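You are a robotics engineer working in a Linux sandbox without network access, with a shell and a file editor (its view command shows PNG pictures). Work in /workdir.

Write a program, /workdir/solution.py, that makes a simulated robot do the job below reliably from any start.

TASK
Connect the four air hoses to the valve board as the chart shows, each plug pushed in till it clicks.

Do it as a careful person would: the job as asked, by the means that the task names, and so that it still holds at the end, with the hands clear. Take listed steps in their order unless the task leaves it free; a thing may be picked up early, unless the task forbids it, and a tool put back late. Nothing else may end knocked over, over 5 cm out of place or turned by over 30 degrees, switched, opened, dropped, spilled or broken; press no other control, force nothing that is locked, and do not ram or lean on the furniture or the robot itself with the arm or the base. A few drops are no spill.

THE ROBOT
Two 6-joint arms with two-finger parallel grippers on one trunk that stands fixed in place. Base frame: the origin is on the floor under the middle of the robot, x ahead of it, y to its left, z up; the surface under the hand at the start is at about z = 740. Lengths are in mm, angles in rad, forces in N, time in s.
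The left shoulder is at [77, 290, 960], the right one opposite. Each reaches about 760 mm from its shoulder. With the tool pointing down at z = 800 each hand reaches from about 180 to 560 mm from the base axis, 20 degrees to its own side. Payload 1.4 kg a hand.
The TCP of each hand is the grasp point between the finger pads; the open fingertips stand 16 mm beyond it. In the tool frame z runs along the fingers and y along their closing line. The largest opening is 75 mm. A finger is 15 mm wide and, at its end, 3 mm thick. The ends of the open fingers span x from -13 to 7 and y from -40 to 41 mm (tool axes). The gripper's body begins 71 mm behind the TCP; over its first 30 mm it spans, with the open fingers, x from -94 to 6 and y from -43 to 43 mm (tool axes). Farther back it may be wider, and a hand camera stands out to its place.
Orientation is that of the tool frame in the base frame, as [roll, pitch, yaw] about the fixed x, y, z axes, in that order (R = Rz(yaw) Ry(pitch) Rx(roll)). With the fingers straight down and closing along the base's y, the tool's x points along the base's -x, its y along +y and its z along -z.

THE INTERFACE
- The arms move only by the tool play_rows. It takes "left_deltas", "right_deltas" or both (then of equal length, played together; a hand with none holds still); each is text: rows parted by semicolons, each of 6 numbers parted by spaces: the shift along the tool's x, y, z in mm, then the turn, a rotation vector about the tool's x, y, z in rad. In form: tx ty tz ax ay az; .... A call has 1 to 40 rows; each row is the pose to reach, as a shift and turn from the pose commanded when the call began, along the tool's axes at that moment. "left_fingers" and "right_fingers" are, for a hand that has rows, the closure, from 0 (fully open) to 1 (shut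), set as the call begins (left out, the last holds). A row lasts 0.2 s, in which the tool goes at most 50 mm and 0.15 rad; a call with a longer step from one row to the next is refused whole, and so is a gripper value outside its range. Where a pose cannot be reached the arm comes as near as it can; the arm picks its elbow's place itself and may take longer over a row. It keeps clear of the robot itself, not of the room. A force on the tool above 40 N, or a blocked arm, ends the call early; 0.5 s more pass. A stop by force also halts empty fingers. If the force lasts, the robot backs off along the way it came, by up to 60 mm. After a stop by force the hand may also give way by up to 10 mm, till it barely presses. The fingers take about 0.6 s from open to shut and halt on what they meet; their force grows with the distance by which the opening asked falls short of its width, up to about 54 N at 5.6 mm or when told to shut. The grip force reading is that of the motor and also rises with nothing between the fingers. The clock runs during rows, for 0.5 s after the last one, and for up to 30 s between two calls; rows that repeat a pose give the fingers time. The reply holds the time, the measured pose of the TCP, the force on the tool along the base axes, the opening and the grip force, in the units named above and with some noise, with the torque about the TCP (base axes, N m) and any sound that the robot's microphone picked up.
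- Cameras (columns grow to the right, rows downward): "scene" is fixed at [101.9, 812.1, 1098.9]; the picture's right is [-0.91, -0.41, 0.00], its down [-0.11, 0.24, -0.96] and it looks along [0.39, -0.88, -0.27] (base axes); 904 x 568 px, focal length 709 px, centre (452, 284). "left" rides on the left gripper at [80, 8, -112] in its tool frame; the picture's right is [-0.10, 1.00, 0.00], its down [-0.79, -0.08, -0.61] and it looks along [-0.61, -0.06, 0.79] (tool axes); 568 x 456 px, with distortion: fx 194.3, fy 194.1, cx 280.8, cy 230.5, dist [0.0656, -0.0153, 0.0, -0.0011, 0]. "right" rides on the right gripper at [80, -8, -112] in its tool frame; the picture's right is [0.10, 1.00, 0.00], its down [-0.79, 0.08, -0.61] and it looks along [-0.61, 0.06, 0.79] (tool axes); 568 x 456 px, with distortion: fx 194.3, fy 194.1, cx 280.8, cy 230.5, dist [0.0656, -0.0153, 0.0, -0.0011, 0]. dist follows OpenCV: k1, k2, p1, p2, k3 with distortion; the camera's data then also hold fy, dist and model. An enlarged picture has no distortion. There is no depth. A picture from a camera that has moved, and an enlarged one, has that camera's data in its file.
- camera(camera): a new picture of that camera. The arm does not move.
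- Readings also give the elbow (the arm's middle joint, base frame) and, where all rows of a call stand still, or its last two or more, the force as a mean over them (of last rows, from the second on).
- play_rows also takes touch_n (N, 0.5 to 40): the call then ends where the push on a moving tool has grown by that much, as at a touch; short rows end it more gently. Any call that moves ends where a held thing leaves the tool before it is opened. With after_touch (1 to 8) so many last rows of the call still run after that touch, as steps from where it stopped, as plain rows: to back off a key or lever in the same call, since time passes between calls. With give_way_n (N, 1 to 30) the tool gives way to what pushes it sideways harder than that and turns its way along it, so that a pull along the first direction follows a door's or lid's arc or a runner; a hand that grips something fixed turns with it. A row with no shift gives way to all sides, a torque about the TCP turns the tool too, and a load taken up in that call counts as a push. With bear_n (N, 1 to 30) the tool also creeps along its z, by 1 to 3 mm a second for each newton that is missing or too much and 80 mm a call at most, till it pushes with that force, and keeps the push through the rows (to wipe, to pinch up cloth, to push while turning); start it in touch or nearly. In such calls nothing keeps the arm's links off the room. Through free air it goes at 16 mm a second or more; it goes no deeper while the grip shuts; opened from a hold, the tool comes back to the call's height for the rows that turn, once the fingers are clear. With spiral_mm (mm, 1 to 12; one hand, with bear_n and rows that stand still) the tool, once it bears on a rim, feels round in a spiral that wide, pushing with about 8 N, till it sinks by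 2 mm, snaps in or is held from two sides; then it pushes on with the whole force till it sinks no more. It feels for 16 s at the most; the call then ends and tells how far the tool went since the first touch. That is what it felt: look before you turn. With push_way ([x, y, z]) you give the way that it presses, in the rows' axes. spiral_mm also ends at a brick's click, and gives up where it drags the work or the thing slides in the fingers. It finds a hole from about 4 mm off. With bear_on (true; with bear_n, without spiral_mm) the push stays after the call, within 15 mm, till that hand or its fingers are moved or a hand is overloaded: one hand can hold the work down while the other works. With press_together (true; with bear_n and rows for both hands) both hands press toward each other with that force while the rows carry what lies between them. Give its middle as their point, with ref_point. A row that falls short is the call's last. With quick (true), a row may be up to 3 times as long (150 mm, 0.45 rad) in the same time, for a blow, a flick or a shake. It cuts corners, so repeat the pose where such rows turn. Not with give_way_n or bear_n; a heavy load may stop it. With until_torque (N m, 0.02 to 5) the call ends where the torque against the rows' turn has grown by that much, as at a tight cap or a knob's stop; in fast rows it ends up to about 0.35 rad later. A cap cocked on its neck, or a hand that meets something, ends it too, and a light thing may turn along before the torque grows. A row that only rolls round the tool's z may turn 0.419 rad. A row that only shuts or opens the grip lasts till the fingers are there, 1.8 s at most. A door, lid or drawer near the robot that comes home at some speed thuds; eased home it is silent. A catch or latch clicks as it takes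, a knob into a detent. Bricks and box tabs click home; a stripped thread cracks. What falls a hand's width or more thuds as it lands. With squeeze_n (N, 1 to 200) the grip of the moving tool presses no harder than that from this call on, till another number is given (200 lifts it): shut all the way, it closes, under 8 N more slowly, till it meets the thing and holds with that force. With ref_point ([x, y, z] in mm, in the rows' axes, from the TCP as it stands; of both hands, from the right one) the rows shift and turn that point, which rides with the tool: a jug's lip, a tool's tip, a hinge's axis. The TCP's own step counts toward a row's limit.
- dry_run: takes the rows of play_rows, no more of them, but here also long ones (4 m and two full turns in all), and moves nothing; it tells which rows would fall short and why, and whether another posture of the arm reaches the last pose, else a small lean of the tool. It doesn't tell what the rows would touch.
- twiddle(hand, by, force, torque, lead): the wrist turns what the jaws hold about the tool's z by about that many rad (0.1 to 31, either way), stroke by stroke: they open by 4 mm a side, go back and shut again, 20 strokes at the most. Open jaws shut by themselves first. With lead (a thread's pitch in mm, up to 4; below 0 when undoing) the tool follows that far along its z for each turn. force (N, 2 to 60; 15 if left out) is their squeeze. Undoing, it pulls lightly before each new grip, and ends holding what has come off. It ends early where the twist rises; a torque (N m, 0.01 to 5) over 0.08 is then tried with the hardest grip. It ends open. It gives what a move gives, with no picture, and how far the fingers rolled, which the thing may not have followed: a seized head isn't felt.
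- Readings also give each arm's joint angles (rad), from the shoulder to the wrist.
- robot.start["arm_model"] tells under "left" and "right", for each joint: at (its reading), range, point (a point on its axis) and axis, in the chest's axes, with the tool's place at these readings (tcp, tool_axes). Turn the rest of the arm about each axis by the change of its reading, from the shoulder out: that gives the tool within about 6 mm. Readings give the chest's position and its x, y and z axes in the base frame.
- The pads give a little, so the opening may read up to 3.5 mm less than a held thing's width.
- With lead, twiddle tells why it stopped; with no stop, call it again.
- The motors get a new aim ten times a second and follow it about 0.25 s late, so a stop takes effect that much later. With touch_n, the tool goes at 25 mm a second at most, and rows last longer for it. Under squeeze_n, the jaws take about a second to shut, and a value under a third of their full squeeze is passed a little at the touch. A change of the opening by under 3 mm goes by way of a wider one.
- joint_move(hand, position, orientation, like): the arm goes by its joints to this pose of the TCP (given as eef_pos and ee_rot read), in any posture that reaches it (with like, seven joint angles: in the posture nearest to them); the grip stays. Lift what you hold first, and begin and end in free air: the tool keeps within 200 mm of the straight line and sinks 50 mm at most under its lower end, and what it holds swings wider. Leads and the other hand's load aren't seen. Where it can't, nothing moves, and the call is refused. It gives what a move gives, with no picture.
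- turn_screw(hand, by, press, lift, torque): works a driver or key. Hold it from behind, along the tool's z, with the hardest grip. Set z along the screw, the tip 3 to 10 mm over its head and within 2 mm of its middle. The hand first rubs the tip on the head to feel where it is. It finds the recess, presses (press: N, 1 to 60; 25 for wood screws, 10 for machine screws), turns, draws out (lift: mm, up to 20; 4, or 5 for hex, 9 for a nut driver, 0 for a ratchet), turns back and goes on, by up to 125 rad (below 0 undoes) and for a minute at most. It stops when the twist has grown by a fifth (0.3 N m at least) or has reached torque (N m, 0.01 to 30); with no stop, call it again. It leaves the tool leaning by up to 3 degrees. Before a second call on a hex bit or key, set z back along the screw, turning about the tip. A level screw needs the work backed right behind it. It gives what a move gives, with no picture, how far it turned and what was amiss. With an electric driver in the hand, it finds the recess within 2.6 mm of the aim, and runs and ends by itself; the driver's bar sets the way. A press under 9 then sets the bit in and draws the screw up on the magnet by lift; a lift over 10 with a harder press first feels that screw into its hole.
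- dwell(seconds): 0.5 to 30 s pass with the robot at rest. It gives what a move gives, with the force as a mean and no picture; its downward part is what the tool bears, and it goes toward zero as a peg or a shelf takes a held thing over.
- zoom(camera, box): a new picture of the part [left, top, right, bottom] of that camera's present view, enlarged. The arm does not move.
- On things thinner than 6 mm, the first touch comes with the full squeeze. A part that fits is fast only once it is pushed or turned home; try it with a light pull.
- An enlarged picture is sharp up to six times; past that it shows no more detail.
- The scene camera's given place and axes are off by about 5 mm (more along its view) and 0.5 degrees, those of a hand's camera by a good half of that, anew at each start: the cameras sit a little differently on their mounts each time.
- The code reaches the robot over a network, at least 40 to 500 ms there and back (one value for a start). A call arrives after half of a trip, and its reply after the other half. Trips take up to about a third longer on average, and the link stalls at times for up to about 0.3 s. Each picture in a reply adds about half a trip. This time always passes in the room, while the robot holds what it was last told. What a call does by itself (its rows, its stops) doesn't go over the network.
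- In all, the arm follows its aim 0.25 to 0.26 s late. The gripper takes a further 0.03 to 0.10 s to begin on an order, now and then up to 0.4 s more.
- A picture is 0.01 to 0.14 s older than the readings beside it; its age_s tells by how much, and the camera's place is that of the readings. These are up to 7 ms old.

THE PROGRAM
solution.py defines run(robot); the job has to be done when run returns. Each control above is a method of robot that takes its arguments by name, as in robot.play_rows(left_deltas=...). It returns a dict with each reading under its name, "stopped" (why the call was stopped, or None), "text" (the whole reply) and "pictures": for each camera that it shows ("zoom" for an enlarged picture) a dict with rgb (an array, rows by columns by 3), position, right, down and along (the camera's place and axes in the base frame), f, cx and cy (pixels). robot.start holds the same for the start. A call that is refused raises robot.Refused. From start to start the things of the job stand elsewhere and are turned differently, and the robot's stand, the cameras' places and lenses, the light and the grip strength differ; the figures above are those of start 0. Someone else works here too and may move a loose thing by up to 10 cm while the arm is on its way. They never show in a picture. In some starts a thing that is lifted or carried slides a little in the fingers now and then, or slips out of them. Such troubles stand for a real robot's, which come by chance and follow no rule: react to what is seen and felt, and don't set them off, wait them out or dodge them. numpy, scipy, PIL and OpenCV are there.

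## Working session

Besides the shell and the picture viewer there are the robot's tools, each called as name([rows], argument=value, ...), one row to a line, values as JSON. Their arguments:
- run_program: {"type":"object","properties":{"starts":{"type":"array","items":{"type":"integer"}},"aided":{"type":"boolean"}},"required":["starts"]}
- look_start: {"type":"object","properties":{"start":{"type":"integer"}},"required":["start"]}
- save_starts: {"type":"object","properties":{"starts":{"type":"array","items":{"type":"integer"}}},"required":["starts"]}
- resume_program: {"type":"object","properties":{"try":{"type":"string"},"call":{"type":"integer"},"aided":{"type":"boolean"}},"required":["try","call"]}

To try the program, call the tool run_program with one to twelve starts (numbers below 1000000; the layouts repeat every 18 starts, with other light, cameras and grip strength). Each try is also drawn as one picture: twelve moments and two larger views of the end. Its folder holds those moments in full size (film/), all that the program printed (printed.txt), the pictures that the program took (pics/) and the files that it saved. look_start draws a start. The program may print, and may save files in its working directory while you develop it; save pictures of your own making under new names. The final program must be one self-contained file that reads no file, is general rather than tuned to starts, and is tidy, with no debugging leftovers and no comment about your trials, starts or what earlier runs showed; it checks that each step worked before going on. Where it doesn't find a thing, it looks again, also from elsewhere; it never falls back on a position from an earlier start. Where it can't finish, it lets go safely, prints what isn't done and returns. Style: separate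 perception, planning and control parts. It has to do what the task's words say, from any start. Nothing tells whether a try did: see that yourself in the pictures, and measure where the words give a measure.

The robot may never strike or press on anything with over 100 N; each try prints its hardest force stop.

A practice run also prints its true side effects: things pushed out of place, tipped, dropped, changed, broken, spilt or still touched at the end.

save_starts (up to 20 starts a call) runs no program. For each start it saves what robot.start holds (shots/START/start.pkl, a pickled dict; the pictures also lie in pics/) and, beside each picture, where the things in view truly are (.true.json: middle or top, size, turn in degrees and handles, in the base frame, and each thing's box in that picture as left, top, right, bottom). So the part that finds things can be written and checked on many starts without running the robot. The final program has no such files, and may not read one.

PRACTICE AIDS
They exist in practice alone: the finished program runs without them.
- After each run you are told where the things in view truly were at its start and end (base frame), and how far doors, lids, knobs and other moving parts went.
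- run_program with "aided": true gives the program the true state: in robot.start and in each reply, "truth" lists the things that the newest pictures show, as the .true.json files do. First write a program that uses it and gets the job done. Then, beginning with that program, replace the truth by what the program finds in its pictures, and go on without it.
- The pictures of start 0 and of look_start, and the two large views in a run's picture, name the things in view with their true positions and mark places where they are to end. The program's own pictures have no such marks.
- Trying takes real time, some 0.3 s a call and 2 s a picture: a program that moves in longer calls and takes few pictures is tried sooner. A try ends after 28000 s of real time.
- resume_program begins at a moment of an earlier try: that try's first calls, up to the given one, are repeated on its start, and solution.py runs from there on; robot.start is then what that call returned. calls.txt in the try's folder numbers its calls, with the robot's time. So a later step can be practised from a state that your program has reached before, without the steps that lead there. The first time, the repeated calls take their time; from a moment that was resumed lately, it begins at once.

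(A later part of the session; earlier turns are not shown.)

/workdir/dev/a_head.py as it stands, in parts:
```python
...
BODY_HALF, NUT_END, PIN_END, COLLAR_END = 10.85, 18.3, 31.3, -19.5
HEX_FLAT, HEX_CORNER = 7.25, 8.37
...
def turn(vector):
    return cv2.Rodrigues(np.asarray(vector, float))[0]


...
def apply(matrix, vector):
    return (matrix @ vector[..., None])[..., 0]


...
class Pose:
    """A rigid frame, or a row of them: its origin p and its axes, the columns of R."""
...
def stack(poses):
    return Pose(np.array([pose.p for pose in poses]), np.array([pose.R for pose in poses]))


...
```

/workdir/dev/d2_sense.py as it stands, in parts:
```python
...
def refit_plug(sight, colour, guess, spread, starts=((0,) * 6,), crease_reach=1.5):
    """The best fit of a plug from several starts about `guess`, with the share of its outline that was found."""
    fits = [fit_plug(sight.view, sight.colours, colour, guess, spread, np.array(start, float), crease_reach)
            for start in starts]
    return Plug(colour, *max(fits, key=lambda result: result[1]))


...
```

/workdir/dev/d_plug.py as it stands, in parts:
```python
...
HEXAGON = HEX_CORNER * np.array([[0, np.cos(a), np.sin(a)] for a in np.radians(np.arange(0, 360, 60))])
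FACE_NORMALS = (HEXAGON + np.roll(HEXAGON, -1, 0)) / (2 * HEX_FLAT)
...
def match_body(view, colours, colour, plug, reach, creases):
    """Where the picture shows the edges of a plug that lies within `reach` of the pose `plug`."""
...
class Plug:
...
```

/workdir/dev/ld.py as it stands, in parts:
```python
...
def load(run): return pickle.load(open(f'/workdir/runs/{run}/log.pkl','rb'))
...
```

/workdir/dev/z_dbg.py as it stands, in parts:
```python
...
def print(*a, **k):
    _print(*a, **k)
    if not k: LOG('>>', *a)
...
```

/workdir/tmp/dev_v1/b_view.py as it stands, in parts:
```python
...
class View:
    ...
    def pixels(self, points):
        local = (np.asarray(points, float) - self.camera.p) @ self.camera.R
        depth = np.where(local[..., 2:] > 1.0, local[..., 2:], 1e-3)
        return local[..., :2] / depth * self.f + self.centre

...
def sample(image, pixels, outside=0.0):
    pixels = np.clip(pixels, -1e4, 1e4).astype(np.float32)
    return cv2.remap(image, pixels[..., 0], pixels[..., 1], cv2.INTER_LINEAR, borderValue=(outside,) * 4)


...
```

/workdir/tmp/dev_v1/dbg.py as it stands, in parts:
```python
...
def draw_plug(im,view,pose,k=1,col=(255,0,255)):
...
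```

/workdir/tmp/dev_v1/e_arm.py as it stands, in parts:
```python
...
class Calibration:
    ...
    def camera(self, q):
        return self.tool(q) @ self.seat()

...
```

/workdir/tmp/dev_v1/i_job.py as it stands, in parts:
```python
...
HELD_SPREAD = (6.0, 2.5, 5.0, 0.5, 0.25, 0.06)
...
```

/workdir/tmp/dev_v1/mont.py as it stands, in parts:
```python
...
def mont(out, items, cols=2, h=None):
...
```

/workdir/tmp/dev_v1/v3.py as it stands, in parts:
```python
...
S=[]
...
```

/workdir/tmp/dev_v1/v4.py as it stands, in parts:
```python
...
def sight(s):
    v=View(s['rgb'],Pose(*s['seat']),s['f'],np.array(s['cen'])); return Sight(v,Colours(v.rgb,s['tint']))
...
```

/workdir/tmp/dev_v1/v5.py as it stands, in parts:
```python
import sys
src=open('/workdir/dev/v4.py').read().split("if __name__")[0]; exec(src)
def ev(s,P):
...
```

View /workdir/tmp/m.png

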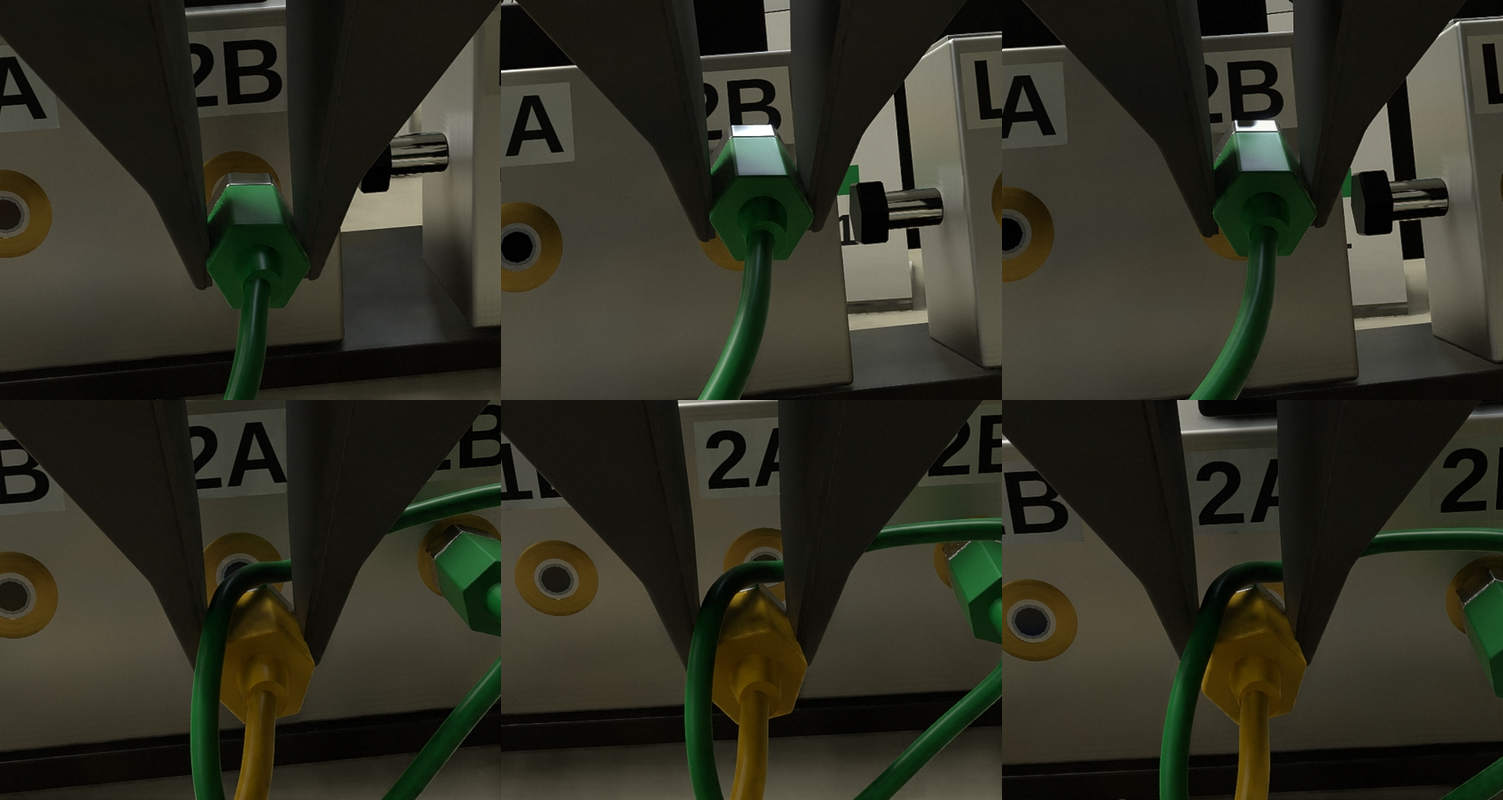

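```bash
cd /workdir/dev; cat v3.py v4.py; python3 - <<'E'
import pickle
L=pickle.load(open('/workdir/runs/021_start0/log.pkl','rb'))
for o in L[112][2]['truth']: print(o)
print(L[112][2]['pictures']['zoom']['rgb'].shape)
E
du -sh /workdir/runs/*; df -h /workdir | tail -1; free -g
```

```text
"""collects held pictures with truth"""
exec(open('/workdir/dev/ld.py').read())
import glob
S=[]
for run in sys.argv[1:]:
    L=load(run); notes=pickle.load(open(f'/workdir/runs/{run}/notes.pkl','rb')); st=L[0][2]
    y0={11:-50,16:-50,12:50,17:50}.get(int(run.split('start')[1])%18,0)
    for n in notes:
        if n[1]!='held': continue
        c=n[0]; plan=[p for p in notes if p[1]=='plan' and p[0]<=c][-1]; h=L[c][1]['camera']
        ch=Chain(st,h); cal=Calibration(ch,read_pose(st,h).inverse()@camera_pose(st['pictures'][h])); cal.values=plan[4][h]
        last=[x[2] for x in L[:c+1] if h+'_eef_pos' in x[2]][-1]; p=L[c][2]['pictures']['zoom']
        q=ch.solve(camera_pose(p)@cal.mount.inverse(),np.array(last[h+'_joint angles'])[JOINTS])[0]
        ps=[o for o in L[c][2].get('truth',[]) if o['name']==n[2]+' hose plug']
        if not ps: continue
        o=min(ps,key=lambda o:np.linalg.norm(np.array(o['centre'])-last[h+'_eef_pos']))
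        S.append(dict(run=run,c=c,hand=h,colour=n[2],rgb=p['rgb'],f=p['f'],cen=(p['cx'],p['cy']),seat=(cal.seat().p,cal.seat().R),tool=(cal.tool(q).p,cal.tool(q).R),tint=plan[5][h],guess=(n[5],n[6]),old=(n[3],n[4]),true=np.array(o['centre'])-[475,y0,740],tilt=o['tilt']))
pickle.dump(S,open('/workdir/tmp/held.pkl','wb')); print(len(S))
exec(open('/workdir/dev/ld.py').read())
S=pickle.load(open('/workdir/tmp/held.pkl','rb'))
def ev(s,P):
    W=Pose(*s['tool'])@P; return np.r_[W([10.2,0,0])-s['true'],np.degrees(np.arccos(W.R[2,0]))-s['tilt']]
def sight(s):
    v=View(s['rgb'],Pose(*s['seat']),s['f'],np.array(s['cen'])); return Sight(v,Colours(v.rgb,s['tint']))
if __name__=='__main__':
  for s in S: print(s['run'][4:],s['c'],s['hand'][0],s['colour'][0],s['tilt'],'old',ev(s,Pose(*s['old'])).round(1),'guess',ev(s,Pose(*s['guess'])).round(1))
{'name': 'blue air hose', 'centre': [394.0, 151.0, 743.0], 'corners': [[390.0, -4.0, 747.0], [392.0, 305.0, 747.0], [392.0, 305.0, 747.0], [390.0, -4.0, 747.0]], 'top_z': 747.0}
{'name': 'blue hose plug', 'centre': [392.0, 330.0, 747.0], 'size': [15.0, 17.0, 43.0], 'yaw': 85.0, 'tilt': 90, 'foot_top_z': [740.0, 755.0]}
{'name': 'blue hose plug', 'centre': [389.0, -29.0, 747.0], 'size': [15.0, 17.0, 43.0], 'yaw': 72.0, 'tilt': 90, 'foot_top_z': [740.0, 755.0]}
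{'name': 'red air hose', 'centre': [313.0, 149.0, 743.0], 'corners': [[319.0, -6.0, 747.0], [319.0, -6.0, 747.0], [308.0, 304.0, 747.0], [308.0, 304.0, 747.0]], 'top_z': 747.0}
{'name': 'red hose plug', 'centre': [307.0, 329.0, 747.0], 'size': [15.0, 17.0, 43.0], 'yaw': 93.0, 'tilt': 90, 'foot_top_z': [740.0, 755.0]}
{'name': 'red hose plug', 'centre': [320.0, -31.0, 747.0], 'size': [15.0, 17.0, 43.0], 'yaw': 72.0, 'tilt': 90, 'foot_top_z': [740.0, 755.0]}
{'name': 'yellow air hose', 'centre': [353.0, 144.0, 743.0], 'corners': [[350.0, -11.0, 747.0], [356.0, 299.0, 747.0], [356.0, 299.0, 747.0], [350.0, -11.0, 747.0]], 'top_z': 747.0}
{'name': 'yellow hose plug', 'centre': [356.0, 325.0, 747.0], 'size': [15.0, 17.0, 43.0], 'yaw': 79.0, 'tilt': 90, 'foot_top_z': [740.0, 755.0]}
{'name': 'yellow hose plug', 'centre': [350.0, -36.0, 747.0], 'size': [15.0, 17.0, 43.0], 'yaw': 78.0, 'tilt': 90, 'foot_top_z': [740.0, 755.0]}
{'name': 'green air hose', 'centre': [370.0, 33.0, 757.0], 'corners': [[368.0, -58.0, 776.0], [419.0, -76.0, 789.0], [409.0, 170.0, 747.0], [406.0, 167.0, 747.0]], 'top_z': 789.0}
{'name': 'green hose plug', 'centre': [424.0, 191.0, 747.0], 'size': [15.0, 17.0, 43.0], 'yaw': -12.0, 'tilt': 90, 'foot_top_z': [740.0, 755.0]}
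{'name': 'green hose plug', 'centre': [445.0, -77.0, 790.0], 'size': [15.0, 17.0, 43.0], 'yaw': -95.0, 'tilt': 90, 'foot_top_z': [782.0, 798.0]}
{'name': 'blue handle', 'centre': [311.0, -345.0, 757.0], 'size': [18.0, 18.0, 66.0], 'yaw': 84.0, 'tilt': 90, 'foot_top_z': [748.0, 766.0]}
{'name': 'yellow handle', 'centre': [347.0, -345.0, 757.0], 'size': [18.0, 18.0, 66.0], 'yaw': 84.0, 'tilt': 90, 'foot_top_z': [748.0, 766.0]}
{'name': 'black handle', 'centre': [383.0, -345.0, 757.0], 'size': [18.0, 18.0, 66.0], 'yaw': 84.0, 'tilt': 90, 'foot_top_z': [748.0, 766.0]}
{'name': 'handle board', 'centre': [383.0, -345.0, 745.0], 'size': [84.0, 180.0, 11.0], 'yaw': -90.0, 'tilt': 0, 'foot_top_z': [740.0, 751.0]}
(453, 568, 3)
1.7M	/workdir/runs/002_start10
19M	/workdir/runs/003_start0
46M	/workdir/runs/004_start10
46M	/workdir/runs/004_start13
10M	/workdir/runs/005_start10
34M	/workdir/runs/006_start0
13M	/workdir/runs/007_start0
62M	/workdir/runs/008_start18
9.9M	/workdir/runs/009_start18
5.4M	/workdir/runs/010_start18
9.7M	/workdir/runs/011_start25
9.7M	/workdir/runs/011_start3
302M	/workdir/runs/012_start18
7.9M	/workdir/runs/013_start18
7.4M	/workdir/runs/014_start18
9.8M	/workdir/runs/015_start18
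13M	/workdir/runs/016_start18
95M	/workdir/runs/017_start18
112M	/workdir/runs/018_start1
100M	/workdir/runs/018_start2
94M	/workdir/runs/018_start4
152M	/workdir/runs/018_start5
12M	/workdir/runs/019_start5
11M	/workdir/runs/020_start5
289M	/workdir/runs/021_start0
135M	/workdir/runs/021_start12
169M	/workdir/runs/021_start14
235M	/workdir/runs/021_start16
156M	/workdir/runs/021_start5
119M	/workdir/runs/021_start8
/dev/vda        252G  3.8G   78G   5% /
               total        used        free      shared  buff/cache   available
Mem:               3           0           3           0           0           3
Swap:              0           0           0
```

```bash
cd /workdir/dev; python3 v3.py 018_start1 018_start2 018_start4 018_start5 021_start0 021_start12 021_start14 021_start16 021_start5 021_start8; python3 - <<'E'
src=open('/workdir/dev/v4.py').read().split("if __name__")[0]; exec(src)
first=[i for i,s in enumerate(S) if i==0 or not np.allclose(s['guess'][0],S[i-1]['old'][0])]
print(len(first))
def ev(s,P):
    W=Pose(*s['tool'])@P; return np.r_[W([10.2,0,0])-s['true'],180-np.degrees(np.arccos(W.R[2,0]))-s['tilt']]
for i in first:
    s=S[i]; print(i,s['run'][4:],s['c'],s['hand'][0],s['colour'][0],s['tilt'],'old',ev(s,Pose(*s['old'])).round(1),'guess',ev(s,Pose(*s['guess'])).round(1))
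ims=[]
for i in first:
    s=S[i]; v=sight(s).view; c=v.pixels(Pose(*s['guess']).p).astype(int)
    im=np.pad(s['rgb'],((200,200),(200,200),(0,0)))[c[1]+70:c[1]+330,c[0]+100:c[0]+300][::-1,::-1].copy()
    im=np.clip(255*(im/255.)**0.7,0,255).astype(np.uint8)
    cv2.putText(im,str(i),(2,16),0,0.6,(255,255,255),1); ims.append(im)
mont('/workdir/tmp/m.png',ims,13,None)
E
```

```text
129
79
0 start1 63 r g 91 old [ 3.2 -0.6 -1.6  1.9] guess [ 2.3 -1.1 -1.3 -1. ]
1 start1 90 l g 90 old [ 2.8  2.1 -1.4  1.4] guess [ 3.6  2.9 -0.9 -0. ]
2 start1 118 l b 89 old [ 1.1  1.9 -1.   0.2] guess [0.1 2.6 0.3 0.9]
3 start1 145 r y 90 old [ 3.3 -1.5 -1.8  1.8] guess [ 2.2 -2.  -1.2  0. ]
4 start1 172 r r 90 old [ 2.8 -0.9 -0.9  0.8] guess [ 3.4 -1.5 -0.9 -0.2]
5 start1 199 l r 95 old [ 0.5  1.8 -0.1  0.4] guess [ 4.8  2.7 -0.5 -5. ]
6 start1 244 r y 91 old [ 1.   0.2 -0.9 -0.6] guess [ 2.5 -1.  -1.  -0.8]
7 start1 271 r b 87 old [ 0.5  4.2 -0.5  0.7] guess [ 2.4  3.7 -0.2 -0.1]
9 start1 309 l b 99 old [ 3.   2.3 -1.9  1.6] guess [-3.1  3.  -1.3 -8.3]
13 start2 66 r g 89 old [ 1.2 -0.5 -1.3  0.4] guess [-0.5 -1.8 -0.9  1. ]
14 start2 95 l b 91 old [-0.4  1.4 -0.8 -0.5] guess [-3.6  1.5 -0.5 -1. ]
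15 start2 122 r y 91 old [ 2.2 -1.4 -1.2  0.2] guess [ 2.3 -2.7 -1.2 -0.9]
16 start2 149 l r 91 old [ 1.4  2.4 -1.1  0.1] guess [ 1.8  2.6 -2.1 -1.3]
17 start2 176 l r 91 old [ 0.5  1.7 -0.3 -0.2] guess [ 0.2  1.8 -0.6 -0.9]
18 start2 203 r y 90 old [ 3.8 -0.1 -1.8  3.3] guess [-0.5 -1.5 -0.3 -0. ]
20 start2 236 l b 90 old [ 1.8  1.3 -0.7  0.8] guess [ 0.9  1.6 -0.9 -0.2]
22 start2 290 l g 90 old [ 1.5  1.  -0.9  0. ] guess [ 4.2  1.5 -0.2 -0.2]
23 start4 64 r g 91 old [ 2.8 -1.  -1.6  1.8] guess [ 2.5 -1.8 -1.  -0.7]
25 start4 97 l b 90 old [ 0.7  1.5 -0.6 -0.2] guess [ 1.7  2.  -0.8  0.3]
26 start4 127 l r 90 old [ 1.8  0.9 -1.4  1.3] guess [-0.1  1.7 -1.2  0.4]
27 start4 154 r g 90 old [ 1.  -1.2 -0.9  1.8] guess [-0.8 -1.9  0.1 -0. ]
28 start4 182 l b 90 old [ 0.6  1.4 -0.8  0.9] guess [ 0.   2.  -0.2  0.4]
29 start4 210 r y 90 old [ 3.1 -1.5 -1.7  2.5] guess [ 1.8 -2.3 -0.5  0.2]
30 start4 237 r y 91 old [ 2.1 -1.2 -1.2  1.8] guess [ 1.2 -1.8 -0.9 -1.2]
31 start4 264 l r 90 old [ 3.   1.3 -1.5  1.4] guess [ 4.1  2.1  0.2 -0. ]
33 start5 63 r g 90 old [ 2.5 -1.2 -1.4  2.3] guess [-3.2 -2.1  0.  -0.1]
34 start5 102 l b 90 old [ 1.8  1.8 -1.9  1.1] guess [ 1.6  2.   0.  -0. ]
35 start5 129 r g 89 old [ 8.  -0.6 -2.4  3.5] guess [-9.7 -1.5  0.3  1.2]
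38 start5 180 l b 91 old [ 0.4  2.  -0.8 -0.5] guess [-2.3  2.  -1.1 -0.8]
43 start5 235 r y 90 old [ 2.5  0.4 -1.6  1.1] guess [-0.1 -1.   0.3  0.1]
44 start5 265 l r 91 old [ 1.9  1.6 -1.6  1.1] guess [ 1.9  1.7 -2.7 -0.6]
48 start5 344 l y 90 old [ 2.9  2.5 -1.   1.2] guess [ 2.3  2.6 -1.4 -0.2]
50 start5 378 l r 89 old [ 2.   1.3 -1.   0.3] guess [ 0.4  1.3 -0.8  0.8]
51 start0 112 l g 90 old [  0.2   1.4  -8.3 -20.4] guess [-2.4  0.5 -0.7  0.3]
57 start0 203 r g 90 old [ 2.5  0.  -0.8  1.9] guess [ 3.8 -1.5 -2.2 -0.1]
58 start0 235 r g 88 old [ 4.2 -0.7 -0.8  2.6] guess [-2.2 -2.  -1.8  2.3]
59 start0 290 l b 89 old [ 0.8 -0.2 -0.3  1.2] guess [ 2.3 -0.8 -0.3  0.9]
61 start0 335 l b 89 old [ 1.5  1.7 -0.7  1.4] guess [ 0.3  1.3 -1.1  1.4]
62 start0 369 l y 89 old [18.5 -1.5 -7.6  7.3] guess [ 1.5  0.8 -0.4  0.7]
66 start12 65 r g 89 old [ 1.3  0.6 -1.4  1.4] guess [ 2.8 -0.  -0.6  0.7]
67 start12 100 l g 89 old [ 3.4 -0.2 -0.3  3. ] guess [1.1 1.  0.6 1.1]
69 start12 228 l b 89 old [ 2.4  0.3 -0.4  1.7] guess [-0.3  1.2  0.4  0.8]
70 start12 261 l b 90 old [ 1.7  0.4 -1.4  0.4] guess [-0.   1.3 -0.6 -0.1]
71 start12 296 l y 89 old [ 6.9  0.5 -1.8  5. ] guess [-0.6  1.8  0.8  0.5]
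73 start12 373 r y 90 old [ 1.3 -0.  -1.2  0.2] guess [-0.6 -0.4 -0.2 -0.2]
74 start12 403 l r 89 old [-1.3  0.5  0.5  0.2] guess [ 0.6  2.  -0.2  0.7]
75 start12 434 l r 91 old [ 2.8  0.4 -1.8  1.9] guess [ 1.8  1.4 -1.8 -0.7]
76 start14 88 r g 92 old [ 5.9  0.1 -1.7  5.1] guess [-1.3 -1.6 -1.  -1.9]
77 start14 121 r g 90 old [ 0.8 -0.1 -0.8  0.3] guess [ 2.3 -2.  -0.6 -0.1]
78 start14 238 l b 91 old [ 2.6  1.5 -0.3  1.5] guess [ 2.8  0.8 -0.2 -0.8]
79 start14 274 l b 89 old [ 2.   2.1 -0.7  0.4] guess [0.2 1.2 0.5 1. ]
80 start14 311 l r 90 old [ 0.8  0.  -0.4  0.9] guess [-4.4 -0.5 -0.2  0.1]
82 start14 371 l r 91 old [2.2 0.8 0.1 1.2] guess [ 2.5  0.1 -0.2 -1.6]
83 start14 404 l y 88 old [ 2.9  0.7 -0.5  1.8] guess [ 2.6  0.2 -1.   2. ]
84 start14 504 r y 91 old [ 2.5  0.  -1.2  2.5] guess [-1.9 -1.7 -0.7 -0.8]
85 start16 163 l b 101 old [ 0.1  0.9 -0.4 -0.9] guess [  0.9   1.2   3.2 -11.4]
86 start16 204 l b 90 old [ 0.2 -0.  -0.8 -0. ] guess [-0.3  0.5 -1.5 -0.3]
90 start16 289 l b 90 old [ 0.1  0.1 -0.9  0.7] guess [ 0.5  0.5 -0.8  0.1]
93 start16 364 l y 90 old [2.9 1.6 0.1 1. ] guess [ 3.1  2.3 -0.6  0.1]
94 start16 409 r y 89 old [1.4 0.  0.1 0.3] guess [ 0.5 -0.7  0.8  0.7]
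95 start16 454 l r 90 old [ 1.7 -0.1 -1.2  1. ] guess [ 1.8  0.6 -1.8  0.2]
100 start16 555 l r 90 old [ 2.4  1.7 -0.4  0.9] guess [ 1.6  2.3 -0.8  0.1]
101 start16 599 l r 90 old [ 1.3  0.9 -0.8  0.5] guess [ 1.4  1.4 -0.2 -0.2]
102 start5 66 r g 90 old [ 3.2  0.3 -1.2  2.8] guess [ 2.1 -0.3  0.6  0.2]
103 start5 99 l g 90 old [ 1.7 -0.  -0.8  1.5] guess [-0.   0.2 -0.2  0.1]
106 start5 238 l b 90 old [ 1.4  0.5 -1.1  0.8] guess [ 1.2  0.8 -0.7 -0.2]
108 start5 295 l b 93 old [ 0.8  0.5 -1.1 -0.3] guess [-0.5  0.5 -1.8 -3. ]
109 start5 339 l y 89 old [ 0.9 -0.8 -0.9  0.6] guess [ 0.9 -0.1 -1.2  1.1]
112 start5 400 r y 90 old [ 2.3  0.3 -0.2  2. ] guess [-0.2 -0.5  1.   0.1]
113 start5 432 l r 91 old [ 0.6 -0.4 -0.8  0.6] guess [ 0.5 -0.2 -1.6 -1. ]
116 start5 500 l r 88 old [ 1.4  0.5 -0.7  1.5] guess [ 0.5  0.7 -0.   2.3]
117 start8 106 r g 89 old [ 2.4  0.  -0.4  2.5] guess [ 1.  -0.7 -0.7  0.7]
118 start8 138 l g 90 old [ 2.2  0.1 -1.5  1. ] guess [ 2.3  0.4 -1.2 -0.1]
120 start8 206 l b 89 old [ 0.8 -0.6 -1.   0.7] guess [-0.5 -0.2 -1.1  0.7]
122 start8 253 l b 90 old [ 1.1 -0.7 -0.4  0.8] guess [ 1.1 -0.3 -0.6 -0.2]
123 start8 285 l y 90 old [ 3.  -0.2 -0.6  1.5] guess [ 1.2  0.4 -0.3 -0.2]
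125 start8 336 r y 90 old [ 2.   0.7 -0.8  0.7] guess [-3.  -0.4 -0.5 -0.2]
126 start8 368 l r 90 old [ 3.5 -1.  -0.7  2.1] guess [-0.2 -0.4 -0.7 -0.4]
128 start8 413 l r 91 old [ 3.6  0.8 -1.4  0.9] guess [ 1.1  1.3 -2.2 -0.9]
```

View /workdir/tmp/m.png

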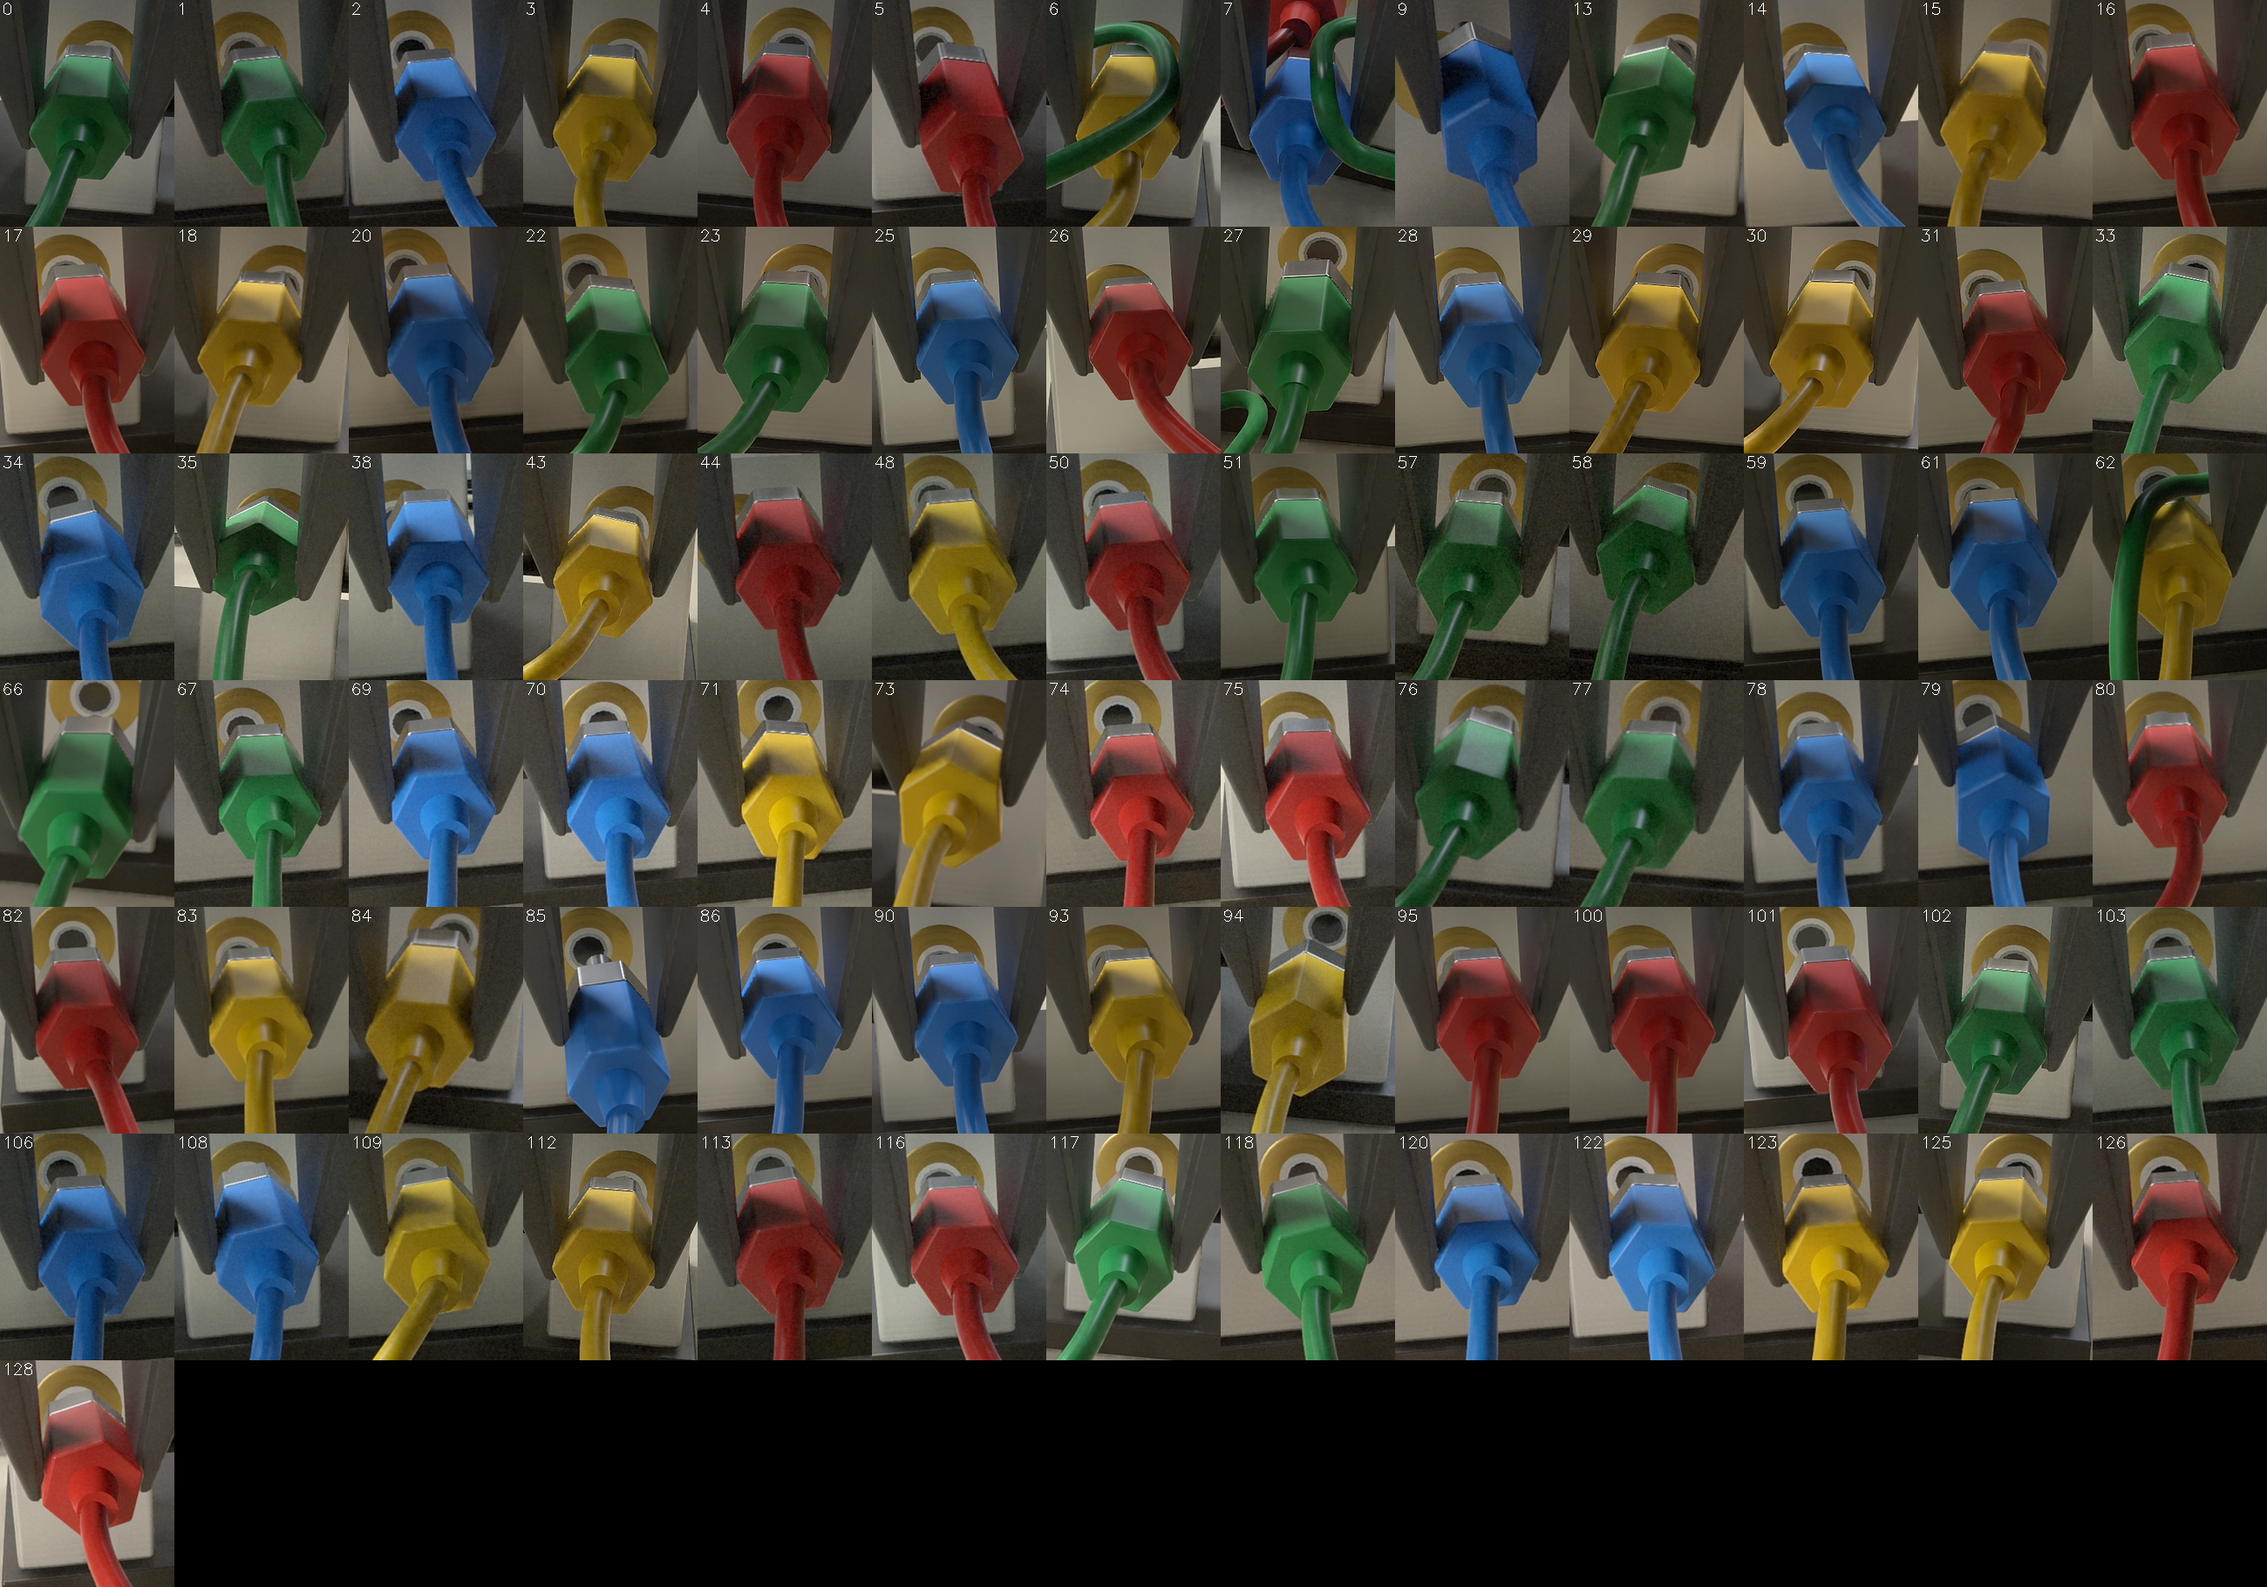

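```bash
cd /workdir/dev; cat > v6.py <<'E'
src=open('/workdir/dev/v4.py').read().split("if __name__")[0]; exec(src)
def ev(s,P):
    W=Pose(*s['tool'])@P; return np.r_[W([10.2,0,0])-s['true'],180-np.degrees(np.arccos(W.R[2,0]))-s['tilt']]
first=[i for i,s in enumerate(S) if i==0 or not np.allclose(s['guess'][0],S[i-1]['old'][0])]
def tile(i,P,k=2,mask=False):
    s=S[i]; si=sight(s); v=si.view; c=v.pixels(Pose(*s['guess']).p).astype(int)
    im=np.clip(255*(s['rgb']/255.)**0.7,0,255).astype(np.uint8)
    if mask: im=(im*0.5+120*si.colours.mask[s['colour']][...,None]).astype(np.uint8)
    im=cv2.resize(im,None,fx=k,fy=k,interpolation=cv2.INTER_CUBIC)
    if P is not None:
        draw_plug(im,v,P,k)
        pts,seen,_,out,cnt=match_body(v,si.colours,s['colour'],P,0.8,True)
        for u,o in zip(seen,out): cv2.circle(im,tuple(((u+.5)*k).astype(int)),2,(255,255,255) if o else (0,255,255),-1)
    im=np.pad(im,((200*k,200*k),(200*k,200*k),(0,0)))[(c[1]+90)*k:(c[1]+310)*k,(c[0]+110)*k:(c[0]+290)*k][::-1,::-1].copy()
    cv2.putText(im,str(i),(2,16),0,0.6,(255,255,255),1); return im
E
python3 - <<'E'
exec(open('/workdir/dev/v6.py').read())
ims=[];im2=[]
for i in (51,62,71,76,35):
    s=S[i]; p=refit_plug(sight(s),s['colour'],Pose(*s['guess']),HELD_SPREAD,crease_reach=np.inf); print(i,p.quality,ev(s,p.pose))
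    ims.append(tile(i,p.pose)); im2.append(tile(i,None,mask=True))
mont('/workdir/tmp/m.png',ims+im2,5,None)
E
```

```text
51 0.5652173913043478 [ 7.3   0.69 -1.75  7.62]
62 0.4782608695652174 [ 3.7   0.53 -2.24 -2.41]
71 0.5869565217391305 [ 4.99  0.66 -1.2   4.1 ]
76 0.6086956521739131 [ 3.72 -0.13 -1.06  3.42]
35 0.6739130434782609 [ 4.36 -0.65 -1.75  1.42]
```

View /workdir/tmp/m.png

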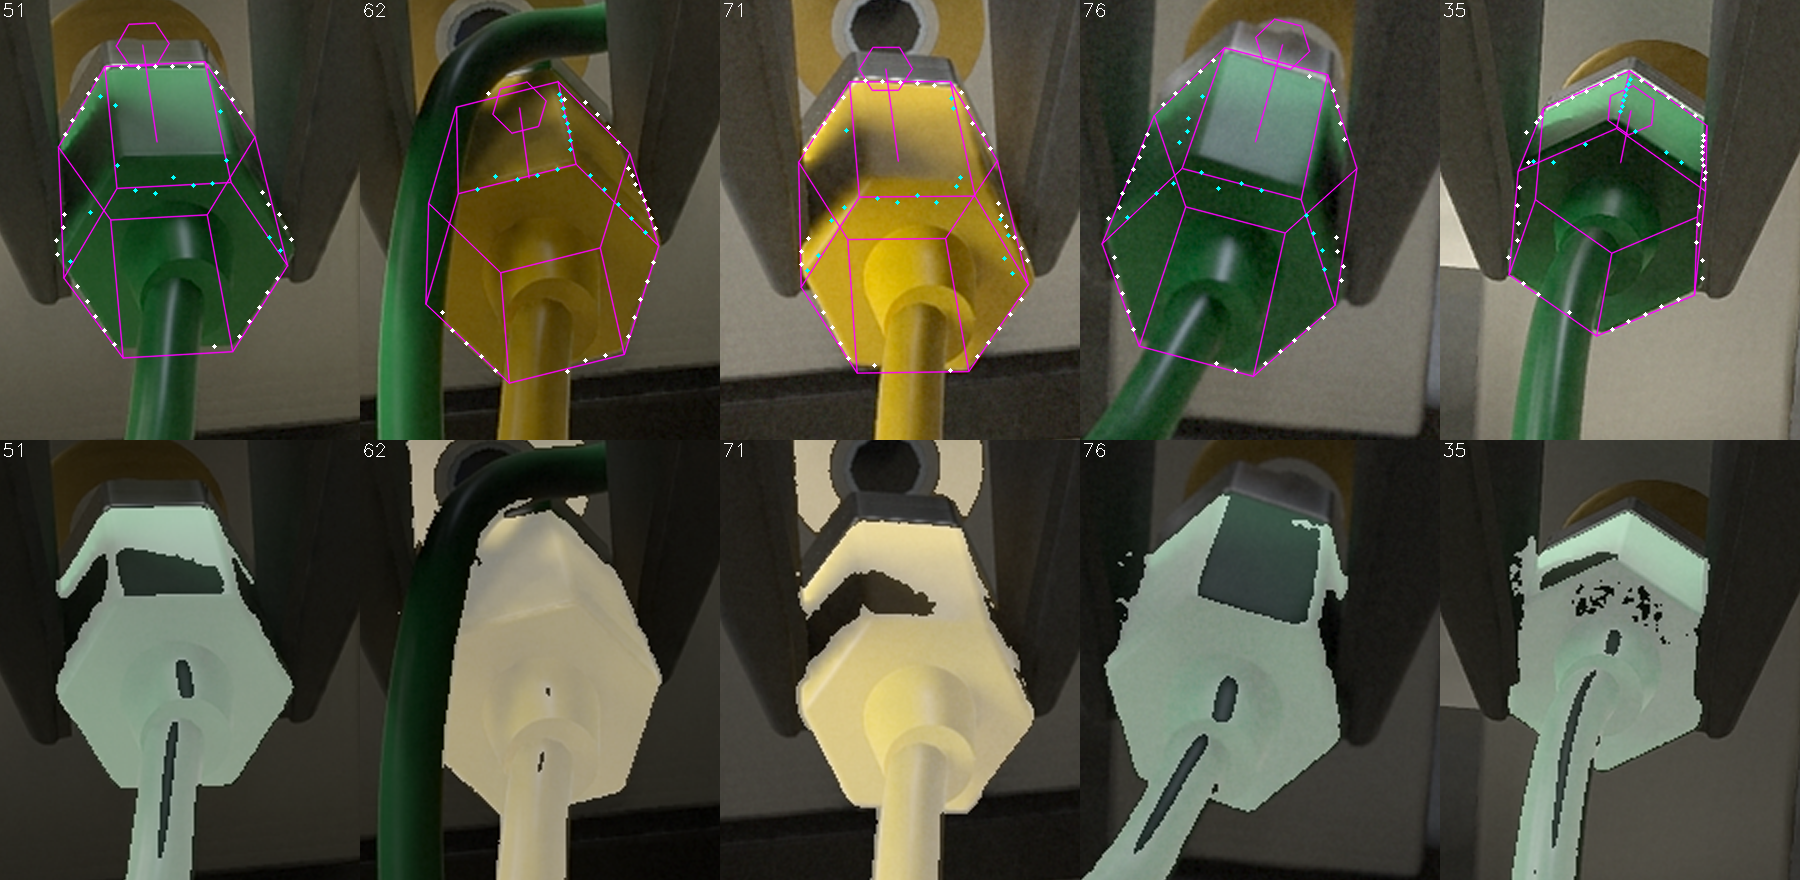

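```bash
cd /workdir/dev; cat > v7.py <<'E'
exec(open('/workdir/dev/v6.py').read())
RINGS = np.array([HEXAGON + [x, 0, 0] for x in (-BODY_HALF, BODY_HALF, NUT_END)])
P_=dict(g0=0.03,base=0.25,wl=0.5,reg=0.3,nut=0.6,pri=0.012,grow=0.0,wlong=0.6)
def edge_layers(sight, colour, blur):
    light = sight.colours.light + 12
    chroma = sight.colours.strength[colour] / light
    layers = [cv2.GaussianBlur(layer, (0, 0), blur) for layer in (np.clip(chroma, -0.1, 0.8), P_['wl'] * np.log(light))]
    return np.dstack([blur * np.gradient(layer, axis=axis) for layer in layers for axis in (1, 0)]), layers[0]
def edge_support(view, slopes, chroma, plugs):
    n=len(plugs.p)
    rings=RINGS*[1,1+P_['grow'],1+P_['grow']]
    corners = view.pixels(plugs.p[:, None] + rings.reshape(-1, 3) @ np.swapaxes(plugs.R, 1, 2)).reshape(n, 3, 6, 2)
    eye = apply(np.swapaxes(plugs.R, 1, 2), view.camera.p - plugs.p)
    faces = np.clip((eye @ FACE_NORMALS.T - HEX_FLAT) / 12, 0, 1)
    starts = np.concatenate([corners, corners[:, :1]], 1)
    ends = np.concatenate([np.roll(corners, -1, 2), corners[:, 1:2]], 1)
    weights = np.stack([np.ones_like(faces), faces, P_['nut']*faces, P_['wlong']*np.maximum(faces, np.roll(faces, 1, 1))], 1)
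    ways = ends - starts
    pixels = starts[..., None, :] + ways[..., None, :] * np.linspace(0.12, 0.88, 5)[:, None]
    ways = (ways / (np.linalg.norm(ways, axis=-1, keepdims=True)+1e-9))[..., None, None, :]
    g = sample(slopes, pixels.reshape(n, -1, 2)).reshape(n, 4, 6, 5, 2, 2)
    along = np.linalg.norm((g * ways).sum(-1), axis=-1)
    across = np.linalg.norm(g[..., 0] * ways[..., 1] - g[..., 1] * ways[..., 0], axis=-1)
    e = np.clip(across - along, 0, None)
    e = (e / (e + P_['g0'])).mean(-1)
    middle = corners[:, 0].mean(1, keepdims=True); sides=(starts[:,0]+ends[:,0])/2-middle
    inside = np.clip(sample(chroma, middle + 0.8 * sides)/0.3,0,1); outside = np.clip(sample(chroma, middle + 1.2 * sides)/0.3,0,1)
    region = (inside - outside * (1 - faces)).mean(1)
    return ((e - P_['base']) * weights).sum((1, 2)) / 12 + P_['reg'] * region
SP=np.array([3.0, 1.2, 2.0, 0.3, 0.07, 0.03])
def held_plug(sight, colour, guess, spread=SP, N=2500, seed=0):
    rng=np.random.default_rng(seed)
    def posed(steps):
        R=Rotation.from_euler('xyz',steps[:,3:]).as_matrix()
        return guess @ Pose(steps[:,:3],R)
    steps = rng.standard_normal((2*N,6))*spread*[2,1.2,1.8,1,2.2,1]
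    steps[:,3]=rng.uniform(-.55,.55,2*N)
    for blur,keep in ((5,200),(4,150),(3,100),(2.2,60),(1.6,40),(1.2,30),(1.2,20),(1.0,10)):
        slopes,chroma=edge_layers(sight,colour,blur)
        sup=edge_support(sight.view,slopes,chroma,posed(steps))
        score=sup-P_['pri']*np.log1p((steps/spread)**2/2).sum(1)*2
        o=np.argsort(-score)[:keep]; best=steps[o]; top=sup[o[0]]
        # differential evolution
        a,b,c=(best[rng.integers(keep,size=N)] for _ in range(3))
        steps=np.concatenate([best,a+0.5*rng.random((N,1))*(b-c)*2+rng.standard_normal((N,6))*spread*0.012*blur])
    return Plug(colour,posed(best[:1])[0],top)
SI=[sight(s) for s in S]
def tip_err(s,P):
    e=ev(s,P); return np.r_[e, e[2]+21*np.radians(e[3])]
def test(name,ids=first,perturb=0,show=4,**kw):
    old=dict(P_); P_.update(kw); E=[];Q=[];t=time.time(); rng=np.random.default_rng(1); R=[]
    for i in ids:
        s=S[i]; g=Pose(*s['guess'])
        if perturb: d=rng.standard_normal(6)*[4,0.5,2.5,0.2,0.15,0.01]*perturb; g=g@Pose(d[:3],turn(d[3:]))
        p=held_plug(SI[i],s['colour'],g); E.append(tip_err(s,p.pose)); Q.append(p.quality); R.append(p)
    E=np.array(E); Q=np.array(Q); d=np.abs(E-np.median(E,0)); w=np.argsort(-(d[:,0]/2+d[:,3]/2+d[:,4]))[:show]
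    print(name,'med',np.median(E,0),'sd',E.std(0),'q %.2f %.2f'%(Q.mean(),Q.min()),'t %.2f'%((time.time()-t)/len(ids)))
    print('    ',' '.join(f'{ids[j]}:{E[j][[0,3,4]].round(1)}q{Q[j]:.2f}' for j in w),flush=True)
    P_.update(old); return R
if __name__=='__main__':
    E=np.array([tip_err(S[i],Pose(*S[i]['old'])) for i in first]); print('old',np.median(E,0),E.std(0))
    R=test('base'); test('pert',perturb=1)
    mont('/workdir/tmp/m.png',[tile(i,R[first.index(i)].pose) for i in (51,62,71,76,35,6,7,9,85,94)],5,None)
E
python3 v7.py
```

```text
old [ 1.9   0.38 -0.92  1.04 -0.61] [2.35 1.11 1.23 2.75 1.85]
base med [ 0.91  0.44 -0.52  0.18 -0.56] sd [1.45 1.15 0.61 0.85 0.54] q 0.64 0.47 t 0.43
     80:[-3.9 -1.3  0.8]q0.64 78:[-1.4 -1.8  0.3]q0.62 90:[-2.3 -1.5 -0.9]q0.59 9:[-2.5 -1.6 -0.6]q0.63
pert med [ 0.75  0.43 -0.45  0.12 -0.48] sd [1.65 1.16 0.72 1.1  0.75] q 0.64 0.47 t 0.44
     44:[ 2.  -4.3 -4.9]q0.57 75:[ 3.7  1.7 -1.5]q0.67 78:[-1.9 -2.1  0.3]q0.62 90:[-3.2 -1.6 -0.7]q0.59
```

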